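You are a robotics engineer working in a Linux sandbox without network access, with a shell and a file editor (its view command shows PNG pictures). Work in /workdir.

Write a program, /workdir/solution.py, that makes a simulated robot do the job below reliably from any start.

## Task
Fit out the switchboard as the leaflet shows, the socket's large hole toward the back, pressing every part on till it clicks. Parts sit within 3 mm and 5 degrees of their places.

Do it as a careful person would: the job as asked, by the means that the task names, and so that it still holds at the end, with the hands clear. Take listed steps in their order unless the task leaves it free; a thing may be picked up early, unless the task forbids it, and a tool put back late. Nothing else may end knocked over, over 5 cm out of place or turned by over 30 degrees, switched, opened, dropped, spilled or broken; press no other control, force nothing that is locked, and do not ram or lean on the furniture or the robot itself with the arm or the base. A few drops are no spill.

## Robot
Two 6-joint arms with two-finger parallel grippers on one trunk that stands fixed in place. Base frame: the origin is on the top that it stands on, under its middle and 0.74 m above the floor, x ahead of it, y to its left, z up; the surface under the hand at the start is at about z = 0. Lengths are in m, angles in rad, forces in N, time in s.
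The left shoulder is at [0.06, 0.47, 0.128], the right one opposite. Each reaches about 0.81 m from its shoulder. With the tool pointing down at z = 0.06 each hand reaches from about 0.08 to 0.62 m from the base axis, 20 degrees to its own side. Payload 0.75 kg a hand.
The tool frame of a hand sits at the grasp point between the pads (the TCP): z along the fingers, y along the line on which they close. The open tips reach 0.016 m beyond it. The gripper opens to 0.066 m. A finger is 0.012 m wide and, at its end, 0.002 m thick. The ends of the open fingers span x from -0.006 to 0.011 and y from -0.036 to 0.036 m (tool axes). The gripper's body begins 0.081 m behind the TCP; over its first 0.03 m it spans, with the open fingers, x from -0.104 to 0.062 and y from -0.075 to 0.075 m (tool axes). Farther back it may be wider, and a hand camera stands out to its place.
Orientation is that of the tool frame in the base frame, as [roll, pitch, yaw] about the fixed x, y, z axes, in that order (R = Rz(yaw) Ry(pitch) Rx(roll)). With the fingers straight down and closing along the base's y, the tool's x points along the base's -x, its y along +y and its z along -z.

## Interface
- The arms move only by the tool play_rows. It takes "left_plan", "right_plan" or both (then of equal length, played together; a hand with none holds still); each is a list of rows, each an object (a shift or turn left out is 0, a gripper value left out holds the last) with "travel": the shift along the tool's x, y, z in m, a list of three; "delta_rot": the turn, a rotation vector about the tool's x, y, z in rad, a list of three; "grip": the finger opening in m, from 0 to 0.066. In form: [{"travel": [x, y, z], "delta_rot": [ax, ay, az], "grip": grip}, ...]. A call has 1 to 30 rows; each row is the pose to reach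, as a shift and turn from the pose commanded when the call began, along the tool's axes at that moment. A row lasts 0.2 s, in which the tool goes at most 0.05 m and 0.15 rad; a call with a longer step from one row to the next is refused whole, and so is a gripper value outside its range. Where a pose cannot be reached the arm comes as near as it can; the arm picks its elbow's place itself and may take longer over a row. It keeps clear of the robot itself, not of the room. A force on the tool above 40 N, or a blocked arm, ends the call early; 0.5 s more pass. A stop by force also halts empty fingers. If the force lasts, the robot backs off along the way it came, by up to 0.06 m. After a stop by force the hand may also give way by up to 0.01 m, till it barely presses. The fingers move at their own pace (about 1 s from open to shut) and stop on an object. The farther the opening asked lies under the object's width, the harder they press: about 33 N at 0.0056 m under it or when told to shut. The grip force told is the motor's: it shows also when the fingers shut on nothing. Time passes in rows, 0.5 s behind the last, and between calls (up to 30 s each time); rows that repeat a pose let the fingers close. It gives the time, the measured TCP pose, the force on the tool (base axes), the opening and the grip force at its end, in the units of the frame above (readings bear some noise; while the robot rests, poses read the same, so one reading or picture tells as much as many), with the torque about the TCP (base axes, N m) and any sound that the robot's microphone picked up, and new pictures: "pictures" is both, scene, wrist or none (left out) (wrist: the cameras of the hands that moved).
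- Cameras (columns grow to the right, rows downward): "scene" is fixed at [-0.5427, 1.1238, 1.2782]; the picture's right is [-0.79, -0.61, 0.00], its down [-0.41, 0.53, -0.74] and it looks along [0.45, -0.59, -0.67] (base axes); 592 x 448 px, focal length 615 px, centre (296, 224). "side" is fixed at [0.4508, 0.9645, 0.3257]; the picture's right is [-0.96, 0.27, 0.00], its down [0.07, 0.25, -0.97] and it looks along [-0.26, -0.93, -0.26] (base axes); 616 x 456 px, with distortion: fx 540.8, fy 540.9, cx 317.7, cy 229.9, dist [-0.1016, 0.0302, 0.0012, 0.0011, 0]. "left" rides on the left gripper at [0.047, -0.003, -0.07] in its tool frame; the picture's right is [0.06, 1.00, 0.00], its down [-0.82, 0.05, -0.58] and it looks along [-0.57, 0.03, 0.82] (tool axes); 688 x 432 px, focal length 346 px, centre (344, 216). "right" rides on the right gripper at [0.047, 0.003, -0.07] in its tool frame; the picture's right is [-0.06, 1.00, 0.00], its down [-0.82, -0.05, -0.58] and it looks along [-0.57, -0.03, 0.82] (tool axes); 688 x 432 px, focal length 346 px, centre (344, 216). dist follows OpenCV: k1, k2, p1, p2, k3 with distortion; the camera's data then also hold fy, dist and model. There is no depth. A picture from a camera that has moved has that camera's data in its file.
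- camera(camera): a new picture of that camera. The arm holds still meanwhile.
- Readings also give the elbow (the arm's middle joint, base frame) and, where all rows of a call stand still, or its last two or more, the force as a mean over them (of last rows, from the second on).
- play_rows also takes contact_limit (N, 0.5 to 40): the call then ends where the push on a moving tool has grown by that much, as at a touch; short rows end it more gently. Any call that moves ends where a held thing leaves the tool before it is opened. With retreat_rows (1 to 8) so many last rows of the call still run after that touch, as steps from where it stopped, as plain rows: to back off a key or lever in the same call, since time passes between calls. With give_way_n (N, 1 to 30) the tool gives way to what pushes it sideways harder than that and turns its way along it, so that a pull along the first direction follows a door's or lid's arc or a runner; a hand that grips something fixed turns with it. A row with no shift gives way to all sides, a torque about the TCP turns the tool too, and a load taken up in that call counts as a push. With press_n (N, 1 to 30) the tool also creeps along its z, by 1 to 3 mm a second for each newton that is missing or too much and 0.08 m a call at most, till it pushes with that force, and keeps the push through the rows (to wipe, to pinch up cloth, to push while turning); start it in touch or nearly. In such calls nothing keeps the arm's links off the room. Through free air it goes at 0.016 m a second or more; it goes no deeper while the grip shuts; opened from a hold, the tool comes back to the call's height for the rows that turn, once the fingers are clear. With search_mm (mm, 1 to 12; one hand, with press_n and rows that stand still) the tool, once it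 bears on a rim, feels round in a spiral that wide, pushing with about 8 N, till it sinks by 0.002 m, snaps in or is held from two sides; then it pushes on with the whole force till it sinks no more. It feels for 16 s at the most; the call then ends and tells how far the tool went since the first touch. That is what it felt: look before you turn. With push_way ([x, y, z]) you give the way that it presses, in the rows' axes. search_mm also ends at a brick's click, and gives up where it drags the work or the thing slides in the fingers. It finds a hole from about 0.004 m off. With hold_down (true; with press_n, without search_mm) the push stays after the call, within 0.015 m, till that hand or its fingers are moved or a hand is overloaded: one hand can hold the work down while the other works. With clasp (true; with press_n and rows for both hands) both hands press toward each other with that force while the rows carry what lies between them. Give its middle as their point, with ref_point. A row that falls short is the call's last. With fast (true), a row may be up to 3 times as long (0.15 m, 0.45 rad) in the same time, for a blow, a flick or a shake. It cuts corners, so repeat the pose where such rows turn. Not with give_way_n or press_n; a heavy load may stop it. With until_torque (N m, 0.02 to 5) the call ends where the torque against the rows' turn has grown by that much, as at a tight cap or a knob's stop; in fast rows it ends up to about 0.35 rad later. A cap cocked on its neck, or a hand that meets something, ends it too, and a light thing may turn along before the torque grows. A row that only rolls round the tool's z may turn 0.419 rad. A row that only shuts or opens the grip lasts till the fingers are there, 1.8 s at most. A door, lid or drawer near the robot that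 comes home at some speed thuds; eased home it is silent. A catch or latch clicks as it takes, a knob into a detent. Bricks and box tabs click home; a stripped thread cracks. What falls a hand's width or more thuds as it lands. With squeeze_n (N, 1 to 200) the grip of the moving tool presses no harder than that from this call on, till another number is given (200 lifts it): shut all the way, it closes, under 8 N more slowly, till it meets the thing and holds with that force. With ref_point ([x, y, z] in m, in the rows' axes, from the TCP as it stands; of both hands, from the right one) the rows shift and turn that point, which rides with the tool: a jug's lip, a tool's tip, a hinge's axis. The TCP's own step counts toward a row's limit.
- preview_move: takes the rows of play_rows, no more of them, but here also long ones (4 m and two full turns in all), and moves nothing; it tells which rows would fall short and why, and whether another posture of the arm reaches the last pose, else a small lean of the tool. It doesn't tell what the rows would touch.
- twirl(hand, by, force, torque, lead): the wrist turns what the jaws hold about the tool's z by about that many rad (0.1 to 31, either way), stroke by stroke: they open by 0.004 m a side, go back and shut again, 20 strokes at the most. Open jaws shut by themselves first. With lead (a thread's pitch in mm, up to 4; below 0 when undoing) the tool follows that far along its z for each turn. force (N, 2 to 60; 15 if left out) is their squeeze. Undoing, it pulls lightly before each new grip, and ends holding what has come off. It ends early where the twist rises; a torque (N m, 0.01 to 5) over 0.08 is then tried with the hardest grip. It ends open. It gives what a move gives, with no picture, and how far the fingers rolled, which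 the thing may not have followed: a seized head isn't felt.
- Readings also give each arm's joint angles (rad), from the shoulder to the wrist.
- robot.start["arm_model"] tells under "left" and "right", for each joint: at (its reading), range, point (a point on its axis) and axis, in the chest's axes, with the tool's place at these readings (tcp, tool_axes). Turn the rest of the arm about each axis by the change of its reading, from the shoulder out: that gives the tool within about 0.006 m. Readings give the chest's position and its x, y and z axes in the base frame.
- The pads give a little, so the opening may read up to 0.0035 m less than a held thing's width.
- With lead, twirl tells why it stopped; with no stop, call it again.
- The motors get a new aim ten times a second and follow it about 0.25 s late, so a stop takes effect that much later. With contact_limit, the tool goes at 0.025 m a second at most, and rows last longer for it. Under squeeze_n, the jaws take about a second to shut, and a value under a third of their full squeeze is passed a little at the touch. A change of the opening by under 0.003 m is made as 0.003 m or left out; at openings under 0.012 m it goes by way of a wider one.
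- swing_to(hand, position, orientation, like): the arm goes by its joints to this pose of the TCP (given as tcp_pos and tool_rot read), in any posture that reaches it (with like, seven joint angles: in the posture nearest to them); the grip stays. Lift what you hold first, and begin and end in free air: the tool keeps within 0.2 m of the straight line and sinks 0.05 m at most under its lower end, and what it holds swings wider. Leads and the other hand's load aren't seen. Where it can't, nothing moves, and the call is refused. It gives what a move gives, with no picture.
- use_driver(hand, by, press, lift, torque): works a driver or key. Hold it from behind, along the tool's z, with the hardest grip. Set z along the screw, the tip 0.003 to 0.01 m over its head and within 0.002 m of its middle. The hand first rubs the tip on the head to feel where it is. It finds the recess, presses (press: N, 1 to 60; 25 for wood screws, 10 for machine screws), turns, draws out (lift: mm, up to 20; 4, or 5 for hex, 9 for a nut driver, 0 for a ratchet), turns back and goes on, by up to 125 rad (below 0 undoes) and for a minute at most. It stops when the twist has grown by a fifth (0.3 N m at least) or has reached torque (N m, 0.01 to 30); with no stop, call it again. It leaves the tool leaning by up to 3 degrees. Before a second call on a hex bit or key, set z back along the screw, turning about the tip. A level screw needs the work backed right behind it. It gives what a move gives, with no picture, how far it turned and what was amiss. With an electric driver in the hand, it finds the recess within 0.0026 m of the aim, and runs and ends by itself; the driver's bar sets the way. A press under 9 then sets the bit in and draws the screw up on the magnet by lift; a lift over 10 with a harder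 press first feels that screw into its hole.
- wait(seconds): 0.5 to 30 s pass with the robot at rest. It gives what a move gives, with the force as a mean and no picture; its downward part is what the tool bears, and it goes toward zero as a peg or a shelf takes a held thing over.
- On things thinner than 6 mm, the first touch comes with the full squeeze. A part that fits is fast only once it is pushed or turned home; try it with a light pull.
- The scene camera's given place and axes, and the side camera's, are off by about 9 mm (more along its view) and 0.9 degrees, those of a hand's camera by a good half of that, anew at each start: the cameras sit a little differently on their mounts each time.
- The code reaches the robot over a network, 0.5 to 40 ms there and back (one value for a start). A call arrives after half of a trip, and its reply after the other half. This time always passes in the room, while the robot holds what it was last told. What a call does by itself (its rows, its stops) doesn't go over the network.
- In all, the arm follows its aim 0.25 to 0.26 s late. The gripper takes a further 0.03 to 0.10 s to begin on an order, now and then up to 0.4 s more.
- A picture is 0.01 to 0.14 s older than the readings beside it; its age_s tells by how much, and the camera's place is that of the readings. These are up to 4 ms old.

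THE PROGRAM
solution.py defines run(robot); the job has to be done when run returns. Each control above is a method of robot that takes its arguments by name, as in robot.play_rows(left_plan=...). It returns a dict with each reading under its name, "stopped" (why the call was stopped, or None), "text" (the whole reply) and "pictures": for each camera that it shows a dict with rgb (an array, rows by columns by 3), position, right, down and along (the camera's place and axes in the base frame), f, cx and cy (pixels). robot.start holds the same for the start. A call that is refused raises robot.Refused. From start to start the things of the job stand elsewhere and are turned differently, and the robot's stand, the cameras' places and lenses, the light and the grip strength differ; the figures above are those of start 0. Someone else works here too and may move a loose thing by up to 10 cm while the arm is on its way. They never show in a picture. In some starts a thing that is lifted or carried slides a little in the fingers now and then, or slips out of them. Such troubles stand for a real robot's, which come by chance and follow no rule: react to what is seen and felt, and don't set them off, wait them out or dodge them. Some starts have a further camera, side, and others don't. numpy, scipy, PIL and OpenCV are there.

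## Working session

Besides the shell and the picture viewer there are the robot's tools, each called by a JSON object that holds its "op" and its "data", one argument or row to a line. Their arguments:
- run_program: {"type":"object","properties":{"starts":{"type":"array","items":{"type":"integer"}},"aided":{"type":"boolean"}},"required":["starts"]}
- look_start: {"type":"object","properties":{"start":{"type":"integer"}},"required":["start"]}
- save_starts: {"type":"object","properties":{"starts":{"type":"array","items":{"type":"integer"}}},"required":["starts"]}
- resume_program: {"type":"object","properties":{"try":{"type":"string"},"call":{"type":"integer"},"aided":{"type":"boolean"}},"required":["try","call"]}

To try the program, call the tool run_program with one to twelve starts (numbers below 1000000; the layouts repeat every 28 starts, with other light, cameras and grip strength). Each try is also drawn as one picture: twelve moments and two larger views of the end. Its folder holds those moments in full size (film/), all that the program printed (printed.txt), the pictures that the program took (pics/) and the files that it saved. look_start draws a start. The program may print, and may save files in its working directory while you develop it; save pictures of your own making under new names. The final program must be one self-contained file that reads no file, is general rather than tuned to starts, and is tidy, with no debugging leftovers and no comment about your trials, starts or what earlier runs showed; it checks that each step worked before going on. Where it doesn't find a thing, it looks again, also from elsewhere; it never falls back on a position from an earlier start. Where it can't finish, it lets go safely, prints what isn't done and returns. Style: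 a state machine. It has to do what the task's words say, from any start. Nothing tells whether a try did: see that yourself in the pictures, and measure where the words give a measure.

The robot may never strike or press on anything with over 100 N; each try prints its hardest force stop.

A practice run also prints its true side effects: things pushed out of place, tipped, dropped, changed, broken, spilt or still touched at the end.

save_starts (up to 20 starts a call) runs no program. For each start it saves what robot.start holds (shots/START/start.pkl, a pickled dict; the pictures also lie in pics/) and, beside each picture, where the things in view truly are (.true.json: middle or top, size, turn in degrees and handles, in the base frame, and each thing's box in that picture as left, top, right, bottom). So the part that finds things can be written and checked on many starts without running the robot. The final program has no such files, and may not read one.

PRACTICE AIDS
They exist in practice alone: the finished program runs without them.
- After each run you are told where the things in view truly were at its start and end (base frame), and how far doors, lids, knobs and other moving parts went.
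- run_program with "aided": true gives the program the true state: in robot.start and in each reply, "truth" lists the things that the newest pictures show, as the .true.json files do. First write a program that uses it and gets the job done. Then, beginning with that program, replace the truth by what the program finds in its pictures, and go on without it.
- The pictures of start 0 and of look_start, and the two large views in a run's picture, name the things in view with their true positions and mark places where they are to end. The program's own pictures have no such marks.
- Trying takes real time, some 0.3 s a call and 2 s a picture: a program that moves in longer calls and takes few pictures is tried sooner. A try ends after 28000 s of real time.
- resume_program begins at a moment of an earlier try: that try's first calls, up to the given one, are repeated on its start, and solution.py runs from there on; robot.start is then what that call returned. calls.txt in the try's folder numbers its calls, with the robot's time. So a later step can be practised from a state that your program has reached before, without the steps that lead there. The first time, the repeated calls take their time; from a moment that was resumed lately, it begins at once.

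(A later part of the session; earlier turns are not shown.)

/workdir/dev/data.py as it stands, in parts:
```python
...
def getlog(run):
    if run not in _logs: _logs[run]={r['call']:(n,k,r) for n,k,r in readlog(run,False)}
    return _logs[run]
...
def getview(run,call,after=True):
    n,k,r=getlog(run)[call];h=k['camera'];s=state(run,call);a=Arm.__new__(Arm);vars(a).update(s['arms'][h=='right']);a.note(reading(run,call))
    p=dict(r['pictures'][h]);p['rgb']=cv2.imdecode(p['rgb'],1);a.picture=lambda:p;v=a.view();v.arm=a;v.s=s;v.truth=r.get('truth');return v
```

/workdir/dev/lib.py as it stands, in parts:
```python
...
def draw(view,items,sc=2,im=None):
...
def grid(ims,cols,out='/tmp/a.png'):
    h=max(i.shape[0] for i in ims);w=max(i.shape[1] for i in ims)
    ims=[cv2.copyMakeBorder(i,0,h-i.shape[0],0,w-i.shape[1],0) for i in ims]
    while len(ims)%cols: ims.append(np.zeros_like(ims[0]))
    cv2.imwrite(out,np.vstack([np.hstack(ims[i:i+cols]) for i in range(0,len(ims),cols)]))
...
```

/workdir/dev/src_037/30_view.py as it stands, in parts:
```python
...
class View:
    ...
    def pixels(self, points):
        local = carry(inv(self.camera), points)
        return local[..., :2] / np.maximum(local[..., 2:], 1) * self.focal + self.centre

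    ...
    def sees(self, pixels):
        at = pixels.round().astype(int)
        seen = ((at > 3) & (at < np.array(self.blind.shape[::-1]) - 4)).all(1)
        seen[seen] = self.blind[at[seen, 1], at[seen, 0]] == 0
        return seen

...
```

{"op": "run_program", "data": {
  "starts": [76,77,78,79,80,81,82,83],
  "aided": true
}}

```text
start 76: the program ran to its end; ended at 1484 s after 822 calls; force stops 0; side effects: none; picture: runs/039_start76/film.png
truly, at the start (base frame, m): switchboard box middle [0.293, -0.043, 0.019], turned -90.0 degrees; red main switch middle [0.253, 0.281, 0.02], turned -90.0 degrees; black fuse base middle [0.253, -0.289, 0.019], turned -90.0 degrees; orange neon indicator middle [0.253, 0.153, 0.02], turned -90.0 degrees; white switch module middle [0.253, -0.187, 0.02], turned -90.0 degrees; grey fan regulator middle [0.253, -0.352, 0.024], turned -90.0 degrees; three pin socket module middle [0.253, 0.217, 0.019], turned -90.0 degrees; white switch module middle [0.253, 0.333, 0.02], turned -90.0 degrees; white switch module middle [0.348, 0.105, 0.02], turned -90.0 degrees; white switch module middle [0.348, -0.191, 0.02], turned -90.0 degrees; green bell push middle [0.253, -0.238, 0.021], turned -90.0 degrees; china fuse carrier middle [0.253, 0.103, 0.017], turned -90.0 degrees; black regulator knob middle [0.166, -0.359, 0.008], turned -123.0 degrees; gold cover frame middle [0.372, 0.333, 0.01], turned 62.0 degrees; gold cover frame middle [0.333, -0.421, 0.011], turned 80.0 degrees; left module board middle [0.303, 0.217, 0.003], turned -90.0 degrees
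truly, at the end (base frame, m): switchboard box middle [0.293, -0.043, 0.019], turned -90.0 degrees; red main switch middle [0.331, 0.013, 0.038], turned 90.0 degrees; black fuse base middle [0.331, -0.009, 0.036], turned 90.0 degrees; orange neon indicator middle [0.331, -0.032, 0.037], turned 90.0 degrees; white switch module middle [0.331, -0.054, 0.038], turned -90.0 degrees; grey fan regulator middle [0.331, -0.088, 0.041], turned -90.0 degrees; three pin socket module middle [0.255, 0.002, 0.036], turned -90.0 degrees; white switch module middle [0.255, -0.032, 0.037], turned -90.0 degrees; white switch module middle [0.255, -0.054, 0.037], turned 90.0 degrees; white switch module middle [0.255, -0.077, 0.037], turned -90.0 degrees; green bell push middle [0.255, -0.099, 0.038], turned 90.0 degrees; china fuse carrier middle [0.331, -0.009, 0.051], turned 90.0 degrees; black regulator knob middle [0.331, -0.088, 0.056], turned 109.0 degrees; gold cover frame middle [0.255, -0.043, 0.043], turned -90.0 degrees; gold cover frame middle [0.331, -0.043, 0.043], turned -90.0 degrees; right module board middle [0.303, -0.303, 0.003], turned -90.0 degrees
step 1: dropped
step 8: dropped
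step 10: dropped
step 13: dropped
step 13: no grip on the frame leads to its place
step 13: no grip on the frame leads to its place
step 13: no grip on the frame leads to its place
step 14: the frame is not where it was seen
step 14: dropped
the switchboard is fitted out

start 77: the program ran to its end; ended at 815 s after 331 calls; force stops 0; side effects: none; picture: runs/039_start77/film.png
truly, at the start (base frame, m): switchboard box middle [0.293, 0.007, 0.019], turned -90.0 degrees; red main switch middle [0.23, 0.333, 0.017], turned 128.0 degrees; black fuse base middle [0.253, -0.239, 0.019], turned -90.0 degrees; orange neon indicator middle [0.253, 0.203, 0.02], turned -90.0 degrees; white switch module middle [0.253, -0.137, 0.02], turned -90.0 degrees; grey fan regulator middle [0.181, -0.405, 0.018], turned -97.0 degrees; three pin socket module middle [0.253, 0.267, 0.019], turned -90.0 degrees; white switch module middle [0.203, 0.4, 0.013], turned -160.0 degrees; white switch module middle [0.348, 0.155, 0.02], turned -90.0 degrees; white switch module middle [0.395, -0.188, 0.015], turned -22.0 degrees; green bell push middle [0.253, -0.188, 0.021], turned -90.0 degrees; china fuse carrier middle [0.302, 0.417, 0.011], turned 64.0 degrees; black regulator knob middle [0.298, -0.394, 0.012], turned -109.0 degrees; gold cover frame middle [0.35, 0.297, 0.011], turned -90.0 degrees; gold cover frame middle [0.393, -0.312, 0.01], turned -179.0 degrees; right module board middle [0.303, -0.253, 0.003], turned -90.0 degrees
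truly, at the end (base frame, m): switchboard box middle [0.293, 0.007, 0.019], turned -90.0 degrees; red main switch middle [-0.024, 0.079, 0.011], turned 18.0 degrees; black fuse base middle [0.253, -0.239, 0.019], turned -90.0 degrees; orange neon indicator middle [0.253, 0.203, 0.02], turned -90.0 degrees; white switch module middle [0.253, -0.137, 0.02], turned -90.0 degrees; grey fan regulator middle [0.181, -0.405, 0.018], turned -97.0 degrees; three pin socket module middle [0.253, 0.267, 0.019], turned -90.0 degrees; white switch module middle [0.203, 0.4, 0.013], turned -160.0 degrees; white switch module middle [0.348, 0.155, 0.02], turned -90.0 degrees; white switch module middle [0.395, -0.188, 0.015], turned -22.0 degrees; green bell push middle [0.253, -0.188, 0.021], turned -90.0 degrees; china fuse carrier middle [0.301, 0.417, 0.011], turned 64.0 degrees; black regulator knob middle [0.298, -0.394, 0.012], turned -109.0 degrees; gold cover frame middle [0.35, 0.297, 0.011], turned -90.0 degrees; gold cover frame middle [0.393, -0.312, 0.01], turned -179.0 degrees; left module board middle [0.303, 0.267, 0.003], turned -90.0 degrees
step 1: dropped
step 1: no main is in sight
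step 1: from near by, that is the base
step 1: from near by, that is the neon
step 1: no main is in sight
step 1: from near by, that is the bell
step 1: from near by, that is the switch
step 1: no main is in sight
step 1: no main is in sight
step 1: no main is in sight
not done: main, base, neon, switch, regulator, socket, switch, switch, switch, bell, knob, carrier, frame, frame

start 78: the program ran to its end; ended at 2096 s after 1143 calls; force stops 0; side effects: none; picture: runs/039_start78/film.png
truly, at the start (base frame, m): switchboard box middle [0.293, -0.043, 0.019], turned -90.0 degrees; red main switch middle [0.253, 0.281, 0.02], turned -90.0 degrees; black fuse base middle [0.253, -0.289, 0.019], turned -90.0 degrees; orange neon indicator middle [0.253, 0.153, 0.02], turned -90.0 degrees; white switch module middle [0.253, -0.187, 0.02], turned -90.0 degrees; grey fan regulator middle [0.226, -0.381, 0.024], turned -66.0 degrees; three pin socket module middle [0.253, 0.217, 0.019], turned -90.0 degrees; white switch module middle [0.226, 0.359, 0.015], turned 107.0 degrees; white switch module middle [0.348, 0.105, 0.02], turned -90.0 degrees; white switch module middle [0.405, -0.169, 0.012], turned -7.0 degrees; green bell push middle [0.253, -0.238, 0.021], turned -90.0 degrees; china fuse carrier middle [0.253, 0.103, 0.017], turned -90.0 degrees; black regulator knob middle [0.241, -0.446, 0.011], turned -109.0 degrees; gold cover frame middle [0.35, 0.247, 0.011], turned -90.0 degrees; gold cover frame middle [0.372, -0.429, 0.009], turned 179.0 degrees; right module board middle [0.303, -0.303, 0.003], turned -90.0 degrees
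truly, at the end (base frame, m): switchboard box middle [0.293, -0.043, 0.019], turned -90.0 degrees; red main switch middle [0.331, 0.013, 0.037], turned 90.0 degrees; black fuse base middle [0.331, -0.009, 0.036], turned 90.0 degrees; orange neon indicator middle [0.331, -0.032, 0.037], turned -90.0 degrees; white switch module middle [0.255, -0.077, 0.037], turned -90.0 degrees; grey fan regulator middle [0.331, -0.088, 0.041], turned -90.0 degrees; three pin socket module middle [0.255, 0.002, 0.036], turned -90.0 degrees; white switch module middle [0.255, -0.032, 0.037], turned 90.0 degrees; white switch module middle [0.255, -0.054, 0.037], turned -90.0 degrees; white switch module middle [0.331, -0.054, 0.038], turned -90.0 degrees; green bell push middle [0.255, -0.099, 0.038], turned 90.0 degrees; china fuse carrier middle [0.331, -0.009, 0.051], turned 90.0 degrees; black regulator knob middle [0.331, -0.088, 0.056], turned 72.0 degrees; gold cover frame middle [0.255, -0.043, 0.043], turned 90.0 degrees; gold cover frame middle [0.331, -0.043, 0.043], turned -90.0 degrees; right module board middle [0.303, -0.303, 0.003], turned -90.0 degrees
step 3: dropped
step 3: the neon is not where it was seen
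step 6: dropped
step 6: no grip on the socket leads to its place
step 10: dropped
step 13: dropped
step 14: dropped
step 14: no grip on the frame leads to its place
step 14: no grip on the frame leads to its place
step 14: no grip on the frame leads to its place
step 14: no grip on the frame leads to its place
step 14: the fingers do not get down beside the frame
step 14: the fingers do not get down beside the frame
step 14: the fingers do not get down beside the frame
step 14: the fingers do not get down beside the frame
step 14: no frame is in sight
step 14: no grip on the frame leads to its place
the switchboard is fitted out

start 79: the program ran to its end; ended at 2500 s after 1269 calls; force stops 0; side effects: none; picture: runs/039_start79/film.png
truly, at the start (base frame, m): switchboard box middle [0.293, 0.007, 0.019], turned -90.0 degrees; red main switch middle [0.2, 0.365, 0.011], turned 180.0 degrees; black fuse base middle [0.319, -0.416, 0.011], turned -92.0 degrees; orange neon indicator middle [0.253, 0.203, 0.02], turned -90.0 degrees; white switch module middle [0.253, -0.137, 0.02], turned -90.0 degrees; grey fan regulator middle [0.179, -0.272, 0.018], turned 111.0 degrees; three pin socket module middle [0.253, 0.267, 0.019], turned -90.0 degrees; white switch module middle [0.251, 0.328, 0.017], turned -129.0 degrees; white switch module middle [0.348, 0.155, 0.02], turned -90.0 degrees; white switch module middle [0.402, -0.148, 0.012], turned 2.0 degrees; green bell push middle [0.253, -0.188, 0.021], turned -90.0 degrees; china fuse carrier middle [0.253, 0.153, 0.017], turned -90.0 degrees; black regulator knob middle [0.162, -0.378, 0.008], turned 127.0 degrees; gold cover frame middle [0.39, 0.358, 0.01], turned 20.0 degrees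; gold cover frame middle [0.35, -0.283, 0.011], turned -90.0 degrees; right module board middle [0.303, -0.253, 0.003], turned -90.0 degrees
truly, at the end (base frame, m): switchboard box middle [0.293, 0.007, 0.019], turned -90.0 degrees; red main switch middle [0.331, 0.063, 0.037], turned -90.0 degrees; black fuse base middle [0.331, 0.041, 0.036], turned -90.0 degrees; orange neon indicator middle [0.331, 0.018, 0.037], turned 90.0 degrees; white switch module middle [0.331, -0.004, 0.037], turned 90.0 degrees; grey fan regulator middle [0.331, -0.038, 0.041], turned -90.0 degrees; three pin socket module middle [0.255, 0.052, 0.036], turned -90.0 degrees; white switch module middle [0.255, 0.018, 0.037], turned 90.0 degrees; white switch module middle [0.255, -0.004, 0.037], turned -90.0 degrees; white switch module middle [0.255, -0.027, 0.037], turned 90.0 degrees; green bell push middle [0.255, -0.049, 0.038], turned -90.0 degrees; china fuse carrier middle [0.332, 0.041, 0.051], turned -90.0 degrees; black regulator knob middle [0.331, -0.038, 0.056], turned 15.0 degrees; gold cover frame middle [0.255, 0.007, 0.043], turned 90.0 degrees; gold cover frame middle [0.331, 0.007, 0.043], turned 90.0 degrees; left module board middle [0.303, 0.267, 0.003], turned -90.0 degrees
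step 2: the base does not lie as it seemed to
step 2: dropped
step 2: from near by, that is the regulator
step 2: from near by, that is the socket
step 2: from near by, that is the switch
step 2: from near by, that is the switch
step 2: from near by, that is the switch
step 2: from near by, that is the switch
step 2: from near by, that is the socket
step 2: the switch is not where it was seen
step 2: no base is in sight
step 2: the fingers do not get down beside the base
step 2: the fingers do not get down beside the base
step 5: the right arm was stopped
step 6: dropped
step 11: dropped
step 13: dropped
step 13: no grip on the frame leads to its place
step 14: dropped
step 14: no grip on the frame leads to its place
step 14: no grip on the frame leads to its place
step 14: no grip on the frame leads to its place
the switchboard is fitted out

start 80: the program ran to its end; ended at 796 s after 313 calls; force stops 0; side effects: none; picture: runs/039_start80/film.png
truly, at the start (base frame, m): switchboard box middle [0.293, 0.007, 0.019], turned -90.0 degrees; red main switch middle [0.253, 0.331, 0.02], turned -90.0 degrees; black fuse base middle [0.253, -0.239, 0.019], turned -90.0 degrees; orange neon indicator middle [0.253, 0.203, 0.02], turned -90.0 degrees; white switch module middle [0.253, -0.137, 0.02], turned -90.0 degrees; grey fan regulator middle [0.201, -0.293, 0.021], turned -106.0 degrees; three pin socket module middle [0.253, 0.267, 0.019], turned -90.0 degrees; white switch module middle [0.253, 0.383, 0.02], turned -90.0 degrees; white switch module middle [0.348, 0.155, 0.02], turned -90.0 degrees; white switch module middle [0.386, -0.149, 0.017], turned 108.0 degrees; green bell push middle [0.253, -0.188, 0.021], turned -90.0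 degrees; china fuse carrier middle [0.253, 0.153, 0.017], turned -90.0 degrees; black regulator knob middle [0.164, -0.39, 0.008], turned 171.0 degrees; gold cover frame middle [0.382, 0.4, 0.008], turned 156.0 degrees; gold cover frame middle [0.37, -0.347, 0.011], turned 0.0 degrees; right module board middle [0.303, -0.253, 0.003], turned -90.0 degrees
truly, at the end (base frame, m): switchboard box middle [0.293, 0.007, 0.019], turned -90.0 degrees; red main switch middle [-0.006, 0.288, 0.011], turned -74.0 degrees; black fuse base middle [0.253, -0.239, 0.019], turned -90.0 degrees; orange neon indicator middle [0.253, 0.203, 0.02], turned -90.0 degrees; white switch module middle [0.253, -0.137, 0.02], turned -90.0 degrees; grey fan regulator middle [0.201, -0.293, 0.021], turned -106.0 degrees; three pin socket module middle [0.253, 0.267, 0.019], turned -90.0 degrees; white switch module middle [0.253, 0.383, 0.02], turned -90.0 degrees; white switch module middle [0.348, 0.155, 0.02], turned -90.0 degrees; white switch module middle [0.386, -0.149, 0.017], turned 108.0 degrees; green bell push middle [0.253, -0.188, 0.021], turned -90.0 degrees; china fuse carrier middle [0.253, 0.153, 0.017], turned -90.0 degrees; black regulator knob middle [0.164, -0.39, 0.008], turned 171.0 degrees; gold cover frame middle [0.382, 0.4, 0.008], turned 156.0 degrees; gold cover frame middle [0.37, -0.347, 0.011], turned 0.0 degrees; left module board middle [0.303, 0.267, 0.003], turned -90.0 degrees
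step 1: dropped
step 1: no main is in sight
step 1: from near by, that is the regulator
step 1: from near by, that is the switch
step 1: from near by, that is the switch
step 1: no main is in sight
step 1: from near by, that is the knob
step 1: from near by, that is the base
step 1: no main is in sight
step 1: no main is in sight
step 1: no main is in sight
not done: main, base, neon, switch, regulator, socket, switch, switch, switch, bell, knob, carrier, frame, frame

start 81: the program ran to its end; ended at 2129 s after 1089 calls; force stops 0; side effects: none; picture: runs/039_start81/film.png
truly, at the start (base frame, m): switchboard box middle [0.293, 0.007, 0.019], turned -90.0 degrees; red main switch middle [0.253, 0.331, 0.02], turned -90.0 degrees; black fuse base middle [0.253, -0.239, 0.019], turned -90.0 degrees; orange neon indicator middle [0.253, 0.203, 0.02], turned -90.0 degrees; white switch module middle [0.367, -0.277, 0.017], turned -111.0 degrees; grey fan regulator middle [0.108, -0.263, 0.018], turned -46.0 degrees; three pin socket module middle [0.253, 0.267, 0.019], turned -90.0 degrees; white switch module middle [0.231, 0.413, 0.015], turned 57.0 degrees; white switch module middle [0.348, 0.155, 0.02], turned -90.0 degrees; white switch module middle [0.395, -0.152, 0.015], turned 8.0 degrees; green bell push middle [0.253, -0.188, 0.021], turned -90.0 degrees; china fuse carrier middle [0.253, 0.153, 0.017], turned -90.0 degrees; black regulator knob middle [0.18, -0.337, 0.008], turned -121.0 degrees; gold cover frame middle [0.378, 0.387, 0.01], turned -132.0 degrees; gold cover frame middle [0.331, -0.394, 0.01], turned -81.0 degrees; right module board middle [0.303, -0.253, 0.003], turned -90.0 degrees
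truly, at the end (base frame, m): switchboard box middle [0.293, 0.006, 0.019], turned -90.0 degrees; red main switch middle [0.331, 0.062, 0.037], turned -90.0 degrees; black fuse base middle [0.331, 0.04, 0.036], turned 90.0 degrees; orange neon indicator middle [0.331, 0.017, 0.037], turned -90.0 degrees; white switch module middle [0.255, -0.027, 0.037], turned 90.0 degrees; grey fan regulator middle [0.331, -0.039, 0.041], turned -90.0 degrees; three pin socket module middle [0.255, 0.051, 0.036], turned -90.0 degrees; white switch module middle [0.255, 0.018, 0.037], turned 90.0 degrees; white switch module middle [0.255, -0.005, 0.037], turned -90.0 degrees; white switch module middle [0.331, -0.005, 0.037], turned -90.0 degrees; green bell push middle [0.255, -0.05, 0.038], turned -90.0 degrees; china fuse carrier middle [0.331, 0.039, 0.052], turned 90.0 degrees; black regulator knob middle [0.331, -0.039, 0.056], turned 26.0 degrees; gold cover frame middle [0.255, 0.006, 0.043], turned 90.0 degrees; gold cover frame middle [0.331, 0.006, 0.043], turned 90.0 degrees; left module board middle [0.299, 0.281, 0.003], turned -88.0 degrees
step 4: dropped
step 4: the right hand finds no clear way
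step 5: dropped
step 13: dropped
step 13: no grip on the frame leads to its place
step 13: no grip on the frame leads to its place
step 14: dropped
step 14: no frame is in sight
step 14: no grip on the frame leads to its place
step 14: no grip on the frame leads to its place
step 14: no grip on the frame leads to its place
step 14: no grip on the frame leads to its place
the switchboard is fitted out

start 82: the program ran to its end; ended at 2074 s after 1138 calls; force stops 0; side effects: none; picture: runs/039_start82/film.png
truly, at the start (base frame, m): switchboard box middle [0.293, 0.007, 0.019], turned -90.0 degrees; red main switch middle [0.244, 0.332, 0.017], turned 57.0 degrees; black fuse base middle [0.253, -0.239, 0.019], turned -90.0 degrees; orange neon indicator middle [0.253, 0.203, 0.02], turned -90.0 degrees; white switch module middle [0.253, -0.137, 0.02], turned -90.0 degrees; grey fan regulator middle [0.136, -0.267, 0.018], turned -145.0 degrees; three pin socket module middle [0.253, 0.267, 0.019], turned -90.0 degrees; white switch module middle [0.206, 0.414, 0.011], turned -30.0 degrees; white switch module middle [0.348, 0.155, 0.02], turned -90.0 degrees; white switch module middle [0.384, -0.146, 0.017], turned 149.0 degrees; green bell push middle [0.253, -0.188, 0.021], turned -90.0 degrees; china fuse carrier middle [0.293, 0.416, 0.011], turned 90.0 degrees; black regulator knob middle [0.292, -0.421, 0.008], turned -32.0 degrees; gold cover frame middle [0.35, 0.297, 0.011], turned -90.0 degrees; gold cover frame middle [0.4, -0.365, 0.01], turned -54.0 degrees; right module board middle [0.303, -0.253, 0.003], turned -90.0 degrees
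truly, at the end (base frame, m): switchboard box middle [0.293, 0.007, 0.019], turned -90.0 degrees; red main switch middle [0.331, 0.063, 0.037], turned 90.0 degrees; black fuse base middle [0.331, 0.041, 0.036], turned 90.0 degrees; orange neon indicator middle [0.331, 0.018, 0.037], turned 90.0 degrees; white switch module middle [0.331, -0.004, 0.037], turned 90.0 degrees; grey fan regulator middle [0.331, -0.038, 0.041], turned 90.0 degrees; three pin socket module middle [0.255, 0.052, 0.036], turned -90.0 degrees; white switch module middle [0.255, 0.018, 0.037], turned 90.0 degrees; white switch module middle [0.255, -0.004, 0.037], turned 90.0 degrees; white switch module middle [0.255, -0.027, 0.038], turned 90.0 degrees; green bell push middle [0.255, -0.049, 0.038], turned 90.0 degrees; china fuse carrier middle [0.331, 0.041, 0.051], turned 90.0 degrees; black regulator knob middle [0.331, -0.038, 0.056], turned -134.0 degrees; gold cover frame middle [0.255, 0.007, 0.043], turned -90.0 degrees; gold cover frame middle [0.331, 0.007, 0.043], turned -90.0 degrees; left module board middle [0.304, 0.267, 0.003], turned -90.0 degrees
step 1: dropped
step 3: the neon is not where it was seen
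step 5: the regulator does not lie as it seemed to
step 5: the regulator is not where it was seen
step 6: dropped
step 8: dropped
step 10: dropped
step 12: dropped
step 13: dropped
step 14: dropped
the switchboard is fitted out

start 83: the program ran to its end; ended at 1609 s after 859 calls; force stops 0; side effects: none; picture: runs/039_start83/film.png
truly, at the start (base frame, m): switchboard box middle [0.293, 0.007, 0.019], turned -90.0 degrees; red main switch middle [0.253, 0.331, 0.02], turned -90.0 degrees; black fuse base middle [0.38, -0.247, 0.019], turned -10.0 degrees; orange neon indicator middle [0.253, 0.203, 0.02], turned -90.0 degrees; white switch module middle [0.253, -0.137, 0.02], turned -90.0 degrees; grey fan regulator middle [0.154, -0.308, 0.018], turned -37.0 degrees; three pin socket module middle [0.253, 0.267, 0.019], turned -90.0 degrees; white switch module middle [0.241, 0.417, 0.014], turned 90.0 degrees; white switch module middle [0.348, 0.155, 0.02], turned -90.0 degrees; white switch module middle [0.348, -0.141, 0.02], turned -90.0 degrees; green bell push middle [0.253, -0.188, 0.021], turned -90.0 degrees; china fuse carrier middle [0.253, 0.153, 0.017], turned -90.0 degrees; black regulator knob middle [0.168, -0.392, 0.008], turned 109.0 degrees; gold cover frame middle [0.35, 0.297, 0.011], turned -90.0 degrees; gold cover frame middle [0.371, -0.345, 0.011], turned 1.0 degrees; right module board middle [0.303, -0.253, 0.003], turned -90.0 degrees
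truly, at the end (base frame, m): switchboard box middle [0.293, 0.007, 0.019], turned -90.0 degrees; red main switch middle [0.331, 0.063, 0.037], turned -90.0 degrees; black fuse base middle [0.331, 0.041, 0.036], turned 90.0 degrees; orange neon indicator middle [0.331, 0.018, 0.038], turned 90.0 degrees; white switch module middle [0.331, -0.004, 0.037], turned 90.0 degrees; grey fan regulator middle [0.331, -0.038, 0.041], turned 90.0 degrees; three pin socket module middle [0.255, 0.052, 0.036], turned -90.0 degrees; white switch module middle [0.255, 0.018, 0.037], turned 90.0 degrees; white switch module middle [0.255, -0.004, 0.037], turned 90.0 degrees; white switch module middle [0.255, -0.027, 0.037], turned 90.0 degrees; green bell push middle [0.255, -0.049, 0.038], turned -90.0 degrees; china fuse carrier middle [0.253, 0.153, 0.017], turned -90.0 degrees; black regulator knob middle [-0.014, -0.161, 0.014], turned 112.0 degrees; gold cover frame middle [0.35, 0.297, 0.011], turned -90.0 degrees; gold cover frame middle [0.371, -0.345, 0.011], turned 1.0 degrees; left module board middle [0.303, 0.267, 0.003], turned -90.0 degrees
step 2: dropped
step 8: dropped
step 11: dropped
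step 11: no knob is in sight
step 11: no knob is in sight
step 11: no knob is in sight
step 11: no knob is in sight
step 11: no knob is in sight
step 11: no knob is in sight
not done: knob, carrier, frame, frame
```

```bash
cd /workdir; for s in 77 80 83; do grep -h "FORCED\|sheet" runs/039_start$s/notes.txt | head -6| cut -c1-120; echo; done; for s in 76 78 79 81; do echo "--- $s"; grep -h "FORCED DROP frame\|shove \|close frame\|at grasp.*66.0$\|TROUBLE.*frame" runs/039_start$s/notes.txt | tail -32 | cut -c1-150; done
```

```text
[79]    sheet [485. -25.] 10.0 0.4758138
[116]    FORCED DROP main 0.0 [217.3  47.7 120.4]
[170]    sheet [485. -30.] 10.0 0.4629771
[225]    sheet [485. -25.] 10.0 0.47460884
[280]    sheet [485. -25.] 10.0 0.47090846
[322]    sheet [485. -25.] 10.0 0.47350022

[79]    sheet [480.  55.] -6.0 0.4674482
[95]    FORCED DROP main 0.0 [204.8  88.6 142.6]
[146]    sheet [480.  50.] -6.0 0.4719465
[207]    sheet [480.  50.] -6.0 0.4678706
[261]    sheet [480.  55.] -6.0 0.46267062
[303]    sheet [480.  55.] -6.0 0.47328734

[79]    sheet [480.  35.] 8.0 0.47050986
[126]    FORCED DROP base 0.0 [393.1 -49.8 108.7]
[479]    FORCED DROP switch 0.0 [343.3 120.9 138. ]
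[626]    FORCED DROP knob 0.0 [217.6 -77.3 134.1]
[678]    sheet [480.  35.] 8.0 0.4643902
[722]    sheet [480.  40.] 8.0 0.46300718

--- 76
[592]    close frame [ 337.7 -425.1    9.5] tilt 0 share 0.51 met 0.95 | true frame [-4.7  4.1  1.5] t0 y80
[598]    at grasp [-0.5 -0.4 -0.7 -0.3 -0.1 -0.1] 66.0
[606]    FORCED DROP frame 0.0 [385.8 -50.  123. ]
[625]    close frame [393.7 -42.7  25.8] tilt 44 share 0.21 met 0.80 | true frame [ -7.7 -15.3  -2.8] t43 y-90
[625] TROUBLE no grip on the frame leads to its place
[629]    close frame [393.3 -62.3  23.3] tilt 42 share 0.15 met 0.95 | true frame [-7.3  4.3 -0.3] t43 y-90
[633]    shove [393.3 -62.3  23.3] tip [ 368.8 -156.4   40. ] by [ 31.6 117.8   0. ] lean 16
[652]    close frame [399.6 -55.7  14.4] tilt 21 share 0.45 met 0.93 | true frame [-7.6  4.7  0.6] t21 y-90
[652] TROUBLE no grip on the frame leads to its place
[657]    close frame [400.3 -56.   14.3] tilt 22 share 0.40 met 0.95 | true frame [-8.3  5.   0.7] t21 y-90
[661]    shove [400.3 -56.   14.3] tip [ 377.8 -150.    23.8] by [23.8 88.9  0. ] lean 9
[679]    close frame [409.7 -36.5   3.2] tilt 0 share 0.35 met 0.93 | true frame [-8.7  5.5  1.8] t0 y-90
[679] TROUBLE no grip on the frame leads to its place
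[684]    close frame [409.8 -35.7   4.4] tilt 0 share 0.52 met 0.93 | true frame [-8.8  4.7  0.6] t0 y-90
[691]    shove [409.8 -35.7   4.4] tip [423.1  20.5   5.9] by [ 31.6 117.8   0. ] lean 24
[710]    close frame [441.8  67.9   5.2] tilt 0 share 0.35 met 0.89 | true frame [-7.8  3.1 -0.2] t0 y-88
[717]    at grasp [-0.1 -0.1 -0.5  0.3 -0.2  0.1] 66.0
[746] TROUBLE the frame is not where it was seen
[759]    close frame [352.5 392.9  11. ] tilt 4 share 0.35 met 0.91 | true frame [-7.5  4.1 -1. ] t4 y73
[765]    at grasp [-0.2  0.6 -0.8  0.1  0.1  0.2] 66.0
[772]    FORCED DROP frame 0.0 [221.1  56.7 130.6]
[785]    close frame [201.7  67.5  29.6] tilt 19 share 0.29 met 0.92 | true frame [-6.7  4.5  1.4] t19 y143
[791]    at grasp [ 0.1 -0.5 -0.8 -0.1 -0.2 -0. ] 66.0
--- 78
[809]    at grasp [-0.3 -0.4 -0.5  0.   0.  -0.1] 66.0
[815]    FORCED DROP frame 0.0 [390.8  22.  127.3]
[828]    close frame [418.7  13.6   5.7] tilt 0 share 0.56 met 0.73 | true frame [-8.7  3.4  2.3] t3 y-90
[828] TROUBLE no grip on the frame leads to its place
[832]    close frame [417.4  13.9   7.9] tilt 4 share 0.61 met 0.76 | true frame [-7.4  3.1  0.1] t3 y-90
[839]    shove [417.4  13.9   7.9] tip [396.6 -79.9   3.5] by [16.  59.9  0. ] lean 8
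[861]    close frame [424.5  70.7   4.7] tilt 5 share 0.43 met 0.89 | true frame [-8.5  1.3  3.3] t6 y-87
[861] TROUBLE no grip on the frame leads to its place
[866]    close frame [424.9  67.2   6.1] tilt 5 share 0.43 met 0.90 | true frame [-8.9  4.8  1.9] t6 y-87
[872]    shove [424.9  67.2   6.1] tip [424.3 -27.3   3.1] by [ 0. 62.  0.] lean 11
[892]    close frame [429.9 119.7   4.2] tilt 0 share 0.40 met 0.82 | true frame [-7.9  4.3  0.8] t0 y-91
[892] TROUBLE no grip on the frame leads to its place
[897]    close frame [430.3 120.6   4.1] tilt 0 share 0.61 met 0.74 | true frame [-8.3  3.4  0.9] t0 y-91
[901]    shove [430.3 120.6   4.1] tip [430.5  26.    5.5] by [ 0. 62.  0.] lean 14
[921]    close frame [432.6 170.7   4.1] tilt 3 share 0.39 met 0.78 | true frame [-9.6  3.3  0.9] t0 y-92
[921] TROUBLE no grip on the frame leads to its place
[927]    close frame [431.6 171.    4.2] tilt 0 share 0.37 met 0.90 | true frame [-8.6  3.   0.8] t0 y-92
[932]    shove [431.6 171.    4.2] tip [431.6 226.9   5.8] by [ 0. 62.  0.] lean 19
[951]    close frame [432.3 223.9   4. ] tilt 0 share 0.59 met 0.78 | true frame [-10.3   3.1   1. ] t0 y-93
[960] TROUBLE the fingers do not get down beside the frame
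[966]    close frame [433.5 223.4   4.1] tilt 0 share 0.51 met 0.91 | true frame [-10.5   3.6   0.9] t0 y-92
[976] TROUBLE the fingers do not get down beside the frame
[982]    close frame [434.4 223.8   3.9] tilt 0 share 0.62 met 0.83 | true frame [-10.4   3.2   1.1] t0 y-92
[991] TROUBLE the fingers do not get down beside the frame
[996]    close frame [434.4 223.4   5. ] tilt 5 share 0.38 met 0.86 | true frame [-9.4  3.6 -0. ] t0 y-91
[1006] TROUBLE the fingers do not get down beside the frame
[1049]    close frame [436.6 222.9   5.1] tilt 0 share 0.33 met 0.79 | true frame [-9.6  3.1 -0.1] t0 y-91
[1049] TROUBLE no grip on the frame leads to its place
[1054]    close frame [437.2 223.1   4.4] tilt 1 share 0.52 met 0.90 | true frame [-10.2   2.9   0.6] t0 y-91
[1059]    shove [437.2 223.1   4.4] tip [460.6 128.4   5.9] by [-31.6 117.8   0. ] lean 18
[1078]    close frame [434.7 331.6   4.1] tilt 0 share 0.56 met 0.88 | true frame [-10.7   3.4   0.9] t0 y-90
[1084]    at grasp [-0.2  0.7  3.9 -0.1 -0.2 -0.1] 66.0
--- 79
[344]    shove [ 233.2 -110.    14.2] tip [263.9 -91.7  19.4] by [-79.7 -46.    0. ] lean 7
[1013]    close frame [ 357.8 -269.1   10. ] tilt 0 share 0.46 met 0.95 | true frame [-1.8 -2.9  1. ] t0 y-90
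[1019]    at grasp [ 0.1  0.1 -0.7 -0.1  0.  -0.2] 66.0
[1025]    FORCED DROP frame 0.0 [203.6  15.1 125. ]
[1043]    close frame [180.    2.2   2.9] tilt 0 share 0.26 met 0.93 | true frame [-2.  -4.2  2.1] t0 y-86
[1043] TROUBLE no grip on the frame leads to its place
[1051]    close frame [180.5  -0.4   4.5] tilt 1 share 0.62 met 0.84 | true frame [-2.5 -1.6  0.5] t0 y-86
[1055]    shove [180.5  -0.4   4.5] tip [167.5 -14.1   6.3] by [-43.8 -43.8   0. ] lean 11
[1075]    close frame [141.7 -15.9   2.7] tilt 3 share 0.30 met 0.88 | true frame [-2.7 -3.1  2.3] t0 y-93
[1084]    at grasp [ 0.2  0.2 -0.2  0.2 -0.  -0.3] 66.0
[1112]    close frame [388.8 362.3   8.7] tilt 4 share 0.29 met 0.94 | true frame [ 2.2 -4.3  1.3] t4 y20
[1118]    at grasp [ 0.  -0.   0.2 -0.  -0.   0. ] 66.0
[1125]    FORCED DROP frame 0.0 [402.7  21.9 109.6]
[1138]    close frame [413.5  24.6   3. ] tilt 0 share 0.48 met 0.90 | true frame [-3.5 -3.6  2. ] t0 y95
[1138] TROUBLE no grip on the frame leads to its place
[1143]    close frame [413.4  25.5   3.6] tilt 1 share 0.63 met 0.83 | true frame [-3.4 -4.5  1.4] t0 y95
[1148]    shove [413.4  25.5   3.6] tip [393.2 118.4   5.4] by [ 16.  -59.9   0. ] lean 7
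[1170]    close frame [423.4 -25.1   4.2] tilt 0 share 0.25 met 0.95 | true frame [-2.4 -2.9  0.8] t0 y93
[1170] TROUBLE no grip on the frame leads to its place
[1176]    close frame [423.5 -26.3   4.5] tilt 0 share 0.39 met 0.91 | true frame [-2.5 -1.7  0.5] t0 y93
[1181]    shove [423.5 -26.3   4.5] tip [440.3 -81.5   6.2] by [ 16.  -59.9   0. ] lean 12
[1199]    close frame [441.4 -78.9   5.1] tilt 3 share 0.34 met 0.89 | true frame [-2.4 -2.1 -0.1] t0 y90
[1199] TROUBLE no grip on the frame leads to its place
[1204]    close frame [441.8 -78.4   4.3] tilt 0 share 0.45 met 0.93 | true frame [-2.8 -2.6  0.7] t0 y90
[1209]    shove [441.8 -78.4   4.3] tip [ 428.9 -134.6    5.6] by [-16.  -59.9   0. ] lean 16
[1228]    close frame [ 429.3 -129.9    4. ] tilt 0 share 0.71 met 0.72 | true frame [-3.3 -2.1  1. ] t0 y91
[1234]    at grasp [ 0.2 -0.6  3.8  0.4  0.1  0.2] 66.0
--- 81
[733]    FORCED DROP frame 0.0 [374.2   2.3 109.3]
[749]    close frame [395.2  31.7  14.3] tilt 21 share 0.40 met 0.91 | true frame [-0.2 -0.7 -0.3] t20 y90
[749] TROUBLE no grip on the frame leads to its place
[754]    close frame [395.2  32.2  14. ] tilt 21 share 0.62 met 0.92 | true frame [-0.2 -1.2 -0. ] t20 y90
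[761]    shove [395.2  32.2  14. ] tip [394.  -62.3  16.4] by [ 0. 62.  0.] lean 10
[784]    close frame [399.8  87.7  13.2] tilt 19 share 0.48 met 0.91 | true frame [ 0.2 -0.7 -0.2] t18 y91
[784] TROUBLE no grip on the frame leads to its place
[790]    close frame [400.3  87.2  13.3] tilt 20 share 0.46 met 0.92 | true frame [-0.3 -0.2 -0.3] t18 y91
[797]    shove [400.3  87.2  13.3] tip [422.5  -1.4   8.7] by [-16.   59.9   0. ] lean 15
[819]    close frame [397.1 141.5   8.4] tilt 5 share 0.49 met 0.86 | true frame [0.9 0.5 0.6] t5 y95
[826]    at grasp [-0.   0.2 -0.2  0.2  0.2  0.1] 66.0
[856]    close frame [376.5 386.5   8.8] tilt 1 share 0.47 met 0.85 | true frame [1.5 0.5 1.2] t4 y-132
[862]    at grasp [-0.   0.5  0.   0.  -0.1 -0. ] 66.0
[869]    FORCED DROP frame 0.0 [381.   37.8 130. ]
[926]    close frame [435.7  35.1  10.9] tilt 23 share 0.29 met 0.86 | true frame [-37.7  10.9  18.1] t90 y-83
[926] TROUBLE no grip on the frame leads to its place
[931]    close frame [434.   49.6  35.9] tilt 0 share 0.34 met 0.94 | true frame [-36.   -3.6  -6.9] t90 y-83
[936]    shove [434.   49.6  35.9] tip [418.4 103.9  37.4] by [-31.6 117.8   0. ] lean 18
[955]    close frame [387.7  45.8  22.2] tilt 42 share 0.52 met 0.94 | true frame [ 0.3 -0.8 -0.2] t41 y-90
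[955] TROUBLE no grip on the frame leads to its place
[960]    close frame [388.   44.9  21.8] tilt 42 share 0.48 met 0.93 | true frame [-0.   0.1  0.2] t41 y-90
[966]    shove [388.   44.9  21.8] tip [388.7 -49.6  24.7] by [  0. 122.   0.] lean 13
[985]    close frame [394.2  51.4  10.5] tilt 19 share 0.40 met 0.89 | true frame [-0.2  1.6  3.5] t20 y-89
[985] TROUBLE no grip on the frame leads to its place
[990]    close frame [393.8  53.2  13.9] tilt 21 share 0.33 met 0.91 | true frame [ 0.2 -0.2  0.1] t20 y-89
[997]    shove [393.8  53.2  13.9] tip [386.5 -41.5  15.1] by [ 0. 62.  0.] lean 6
[1019]    close frame [392.4 106.7  13.9] tilt 21 share 0.38 met 0.92 | true frame [-0.4 -0.7  0.1] t20 y-88
[1019] TROUBLE no grip on the frame leads to its place
[1025]    close frame [392.  106.9  13.9] tilt 21 share 0.49 met 0.92 | true frame [-0.  -0.9  0.1] t20 y-88
[1030]    shove [392.  106.9  13.9] tip [390.2 162.7   5.5] by [  0. 122.   0.] lean 16
[1048]    close frame [391.8 218.1   8.5] tilt 7 share 0.66 met 0.88 | true frame [ 0.2 -1.1  0.5] t6 y-84
[1054]    at grasp [-0.1  0.1 -0.   0.  -0.1  0. ] 66.0
```

```bash
cd /workdir/dev; cat > q71.py <<'EOF'
from data import *
run=sys.argv[1];p=np.array(eval(sys.argv[2]),float);L=getlog(run);ims=[]
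for c in sorted(L):
    if L[c][0]=='camera' and int(sys.argv[3])<=c<=int(sys.argv[4]):
        v=getview(run,c);u=v.pixels(p[None])
        if v.sees(u)[0]:
            im=draw(v,[],1.0);cv2.circle(im,tuple(u[0].round().astype(int)),22,(0,255,255),1)
            for x in (-100,-50,0):
                for q in v.pixels(np.c_[np.full(41,x),np.linspace(-600,600,41),np.zeros(41)]):
                    if abs(q).max()<2000: cv2.circle(im,tuple(q.round().astype(int)),2,(0,0,255),-1)
            cv2.putText(im,str(c),(5,20),0,.7,(0,255,255));ims.append(im)
print(len(ims));grid(ims[:6],2)
EOF
python3 q71.py 039_start80 "(-6,288,11)" 100 150; cp /tmp/a.png /tmp/b.png; python3 q71.py 039_start77 "(-24,79,11)" 120 175; python3 -c "
import cv2,numpy as np
a,b=cv2.imread('/tmp/b.png'),cv2.imread('/tmp/a.png');print(a.shape,b.shape);w=max(a.shape[1],b.shape[1]);cv2.imwrite('/tmp/a.png',np.vstack([np.pad(i,((0,0),(0,w-i.shape[1]),(0,0))) for i in (a,b)]))"
```

```text
0
2
(1210, 1926, 3) (432, 1376, 3)Traceback (most recent call last):
  File "/workdir/dev/q71.py", line 12, in <module>
    print(len(ims));grid(ims[:6],2)
                    ~~~~^^^^^^^^^^^
  File "/workdir/dev/lib.py", line 16, in grid
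    h=max(i.shape[0] for i in ims);w=max(i.shape[1] for i in ims)
ValueError: max() iterable argument is empty
```

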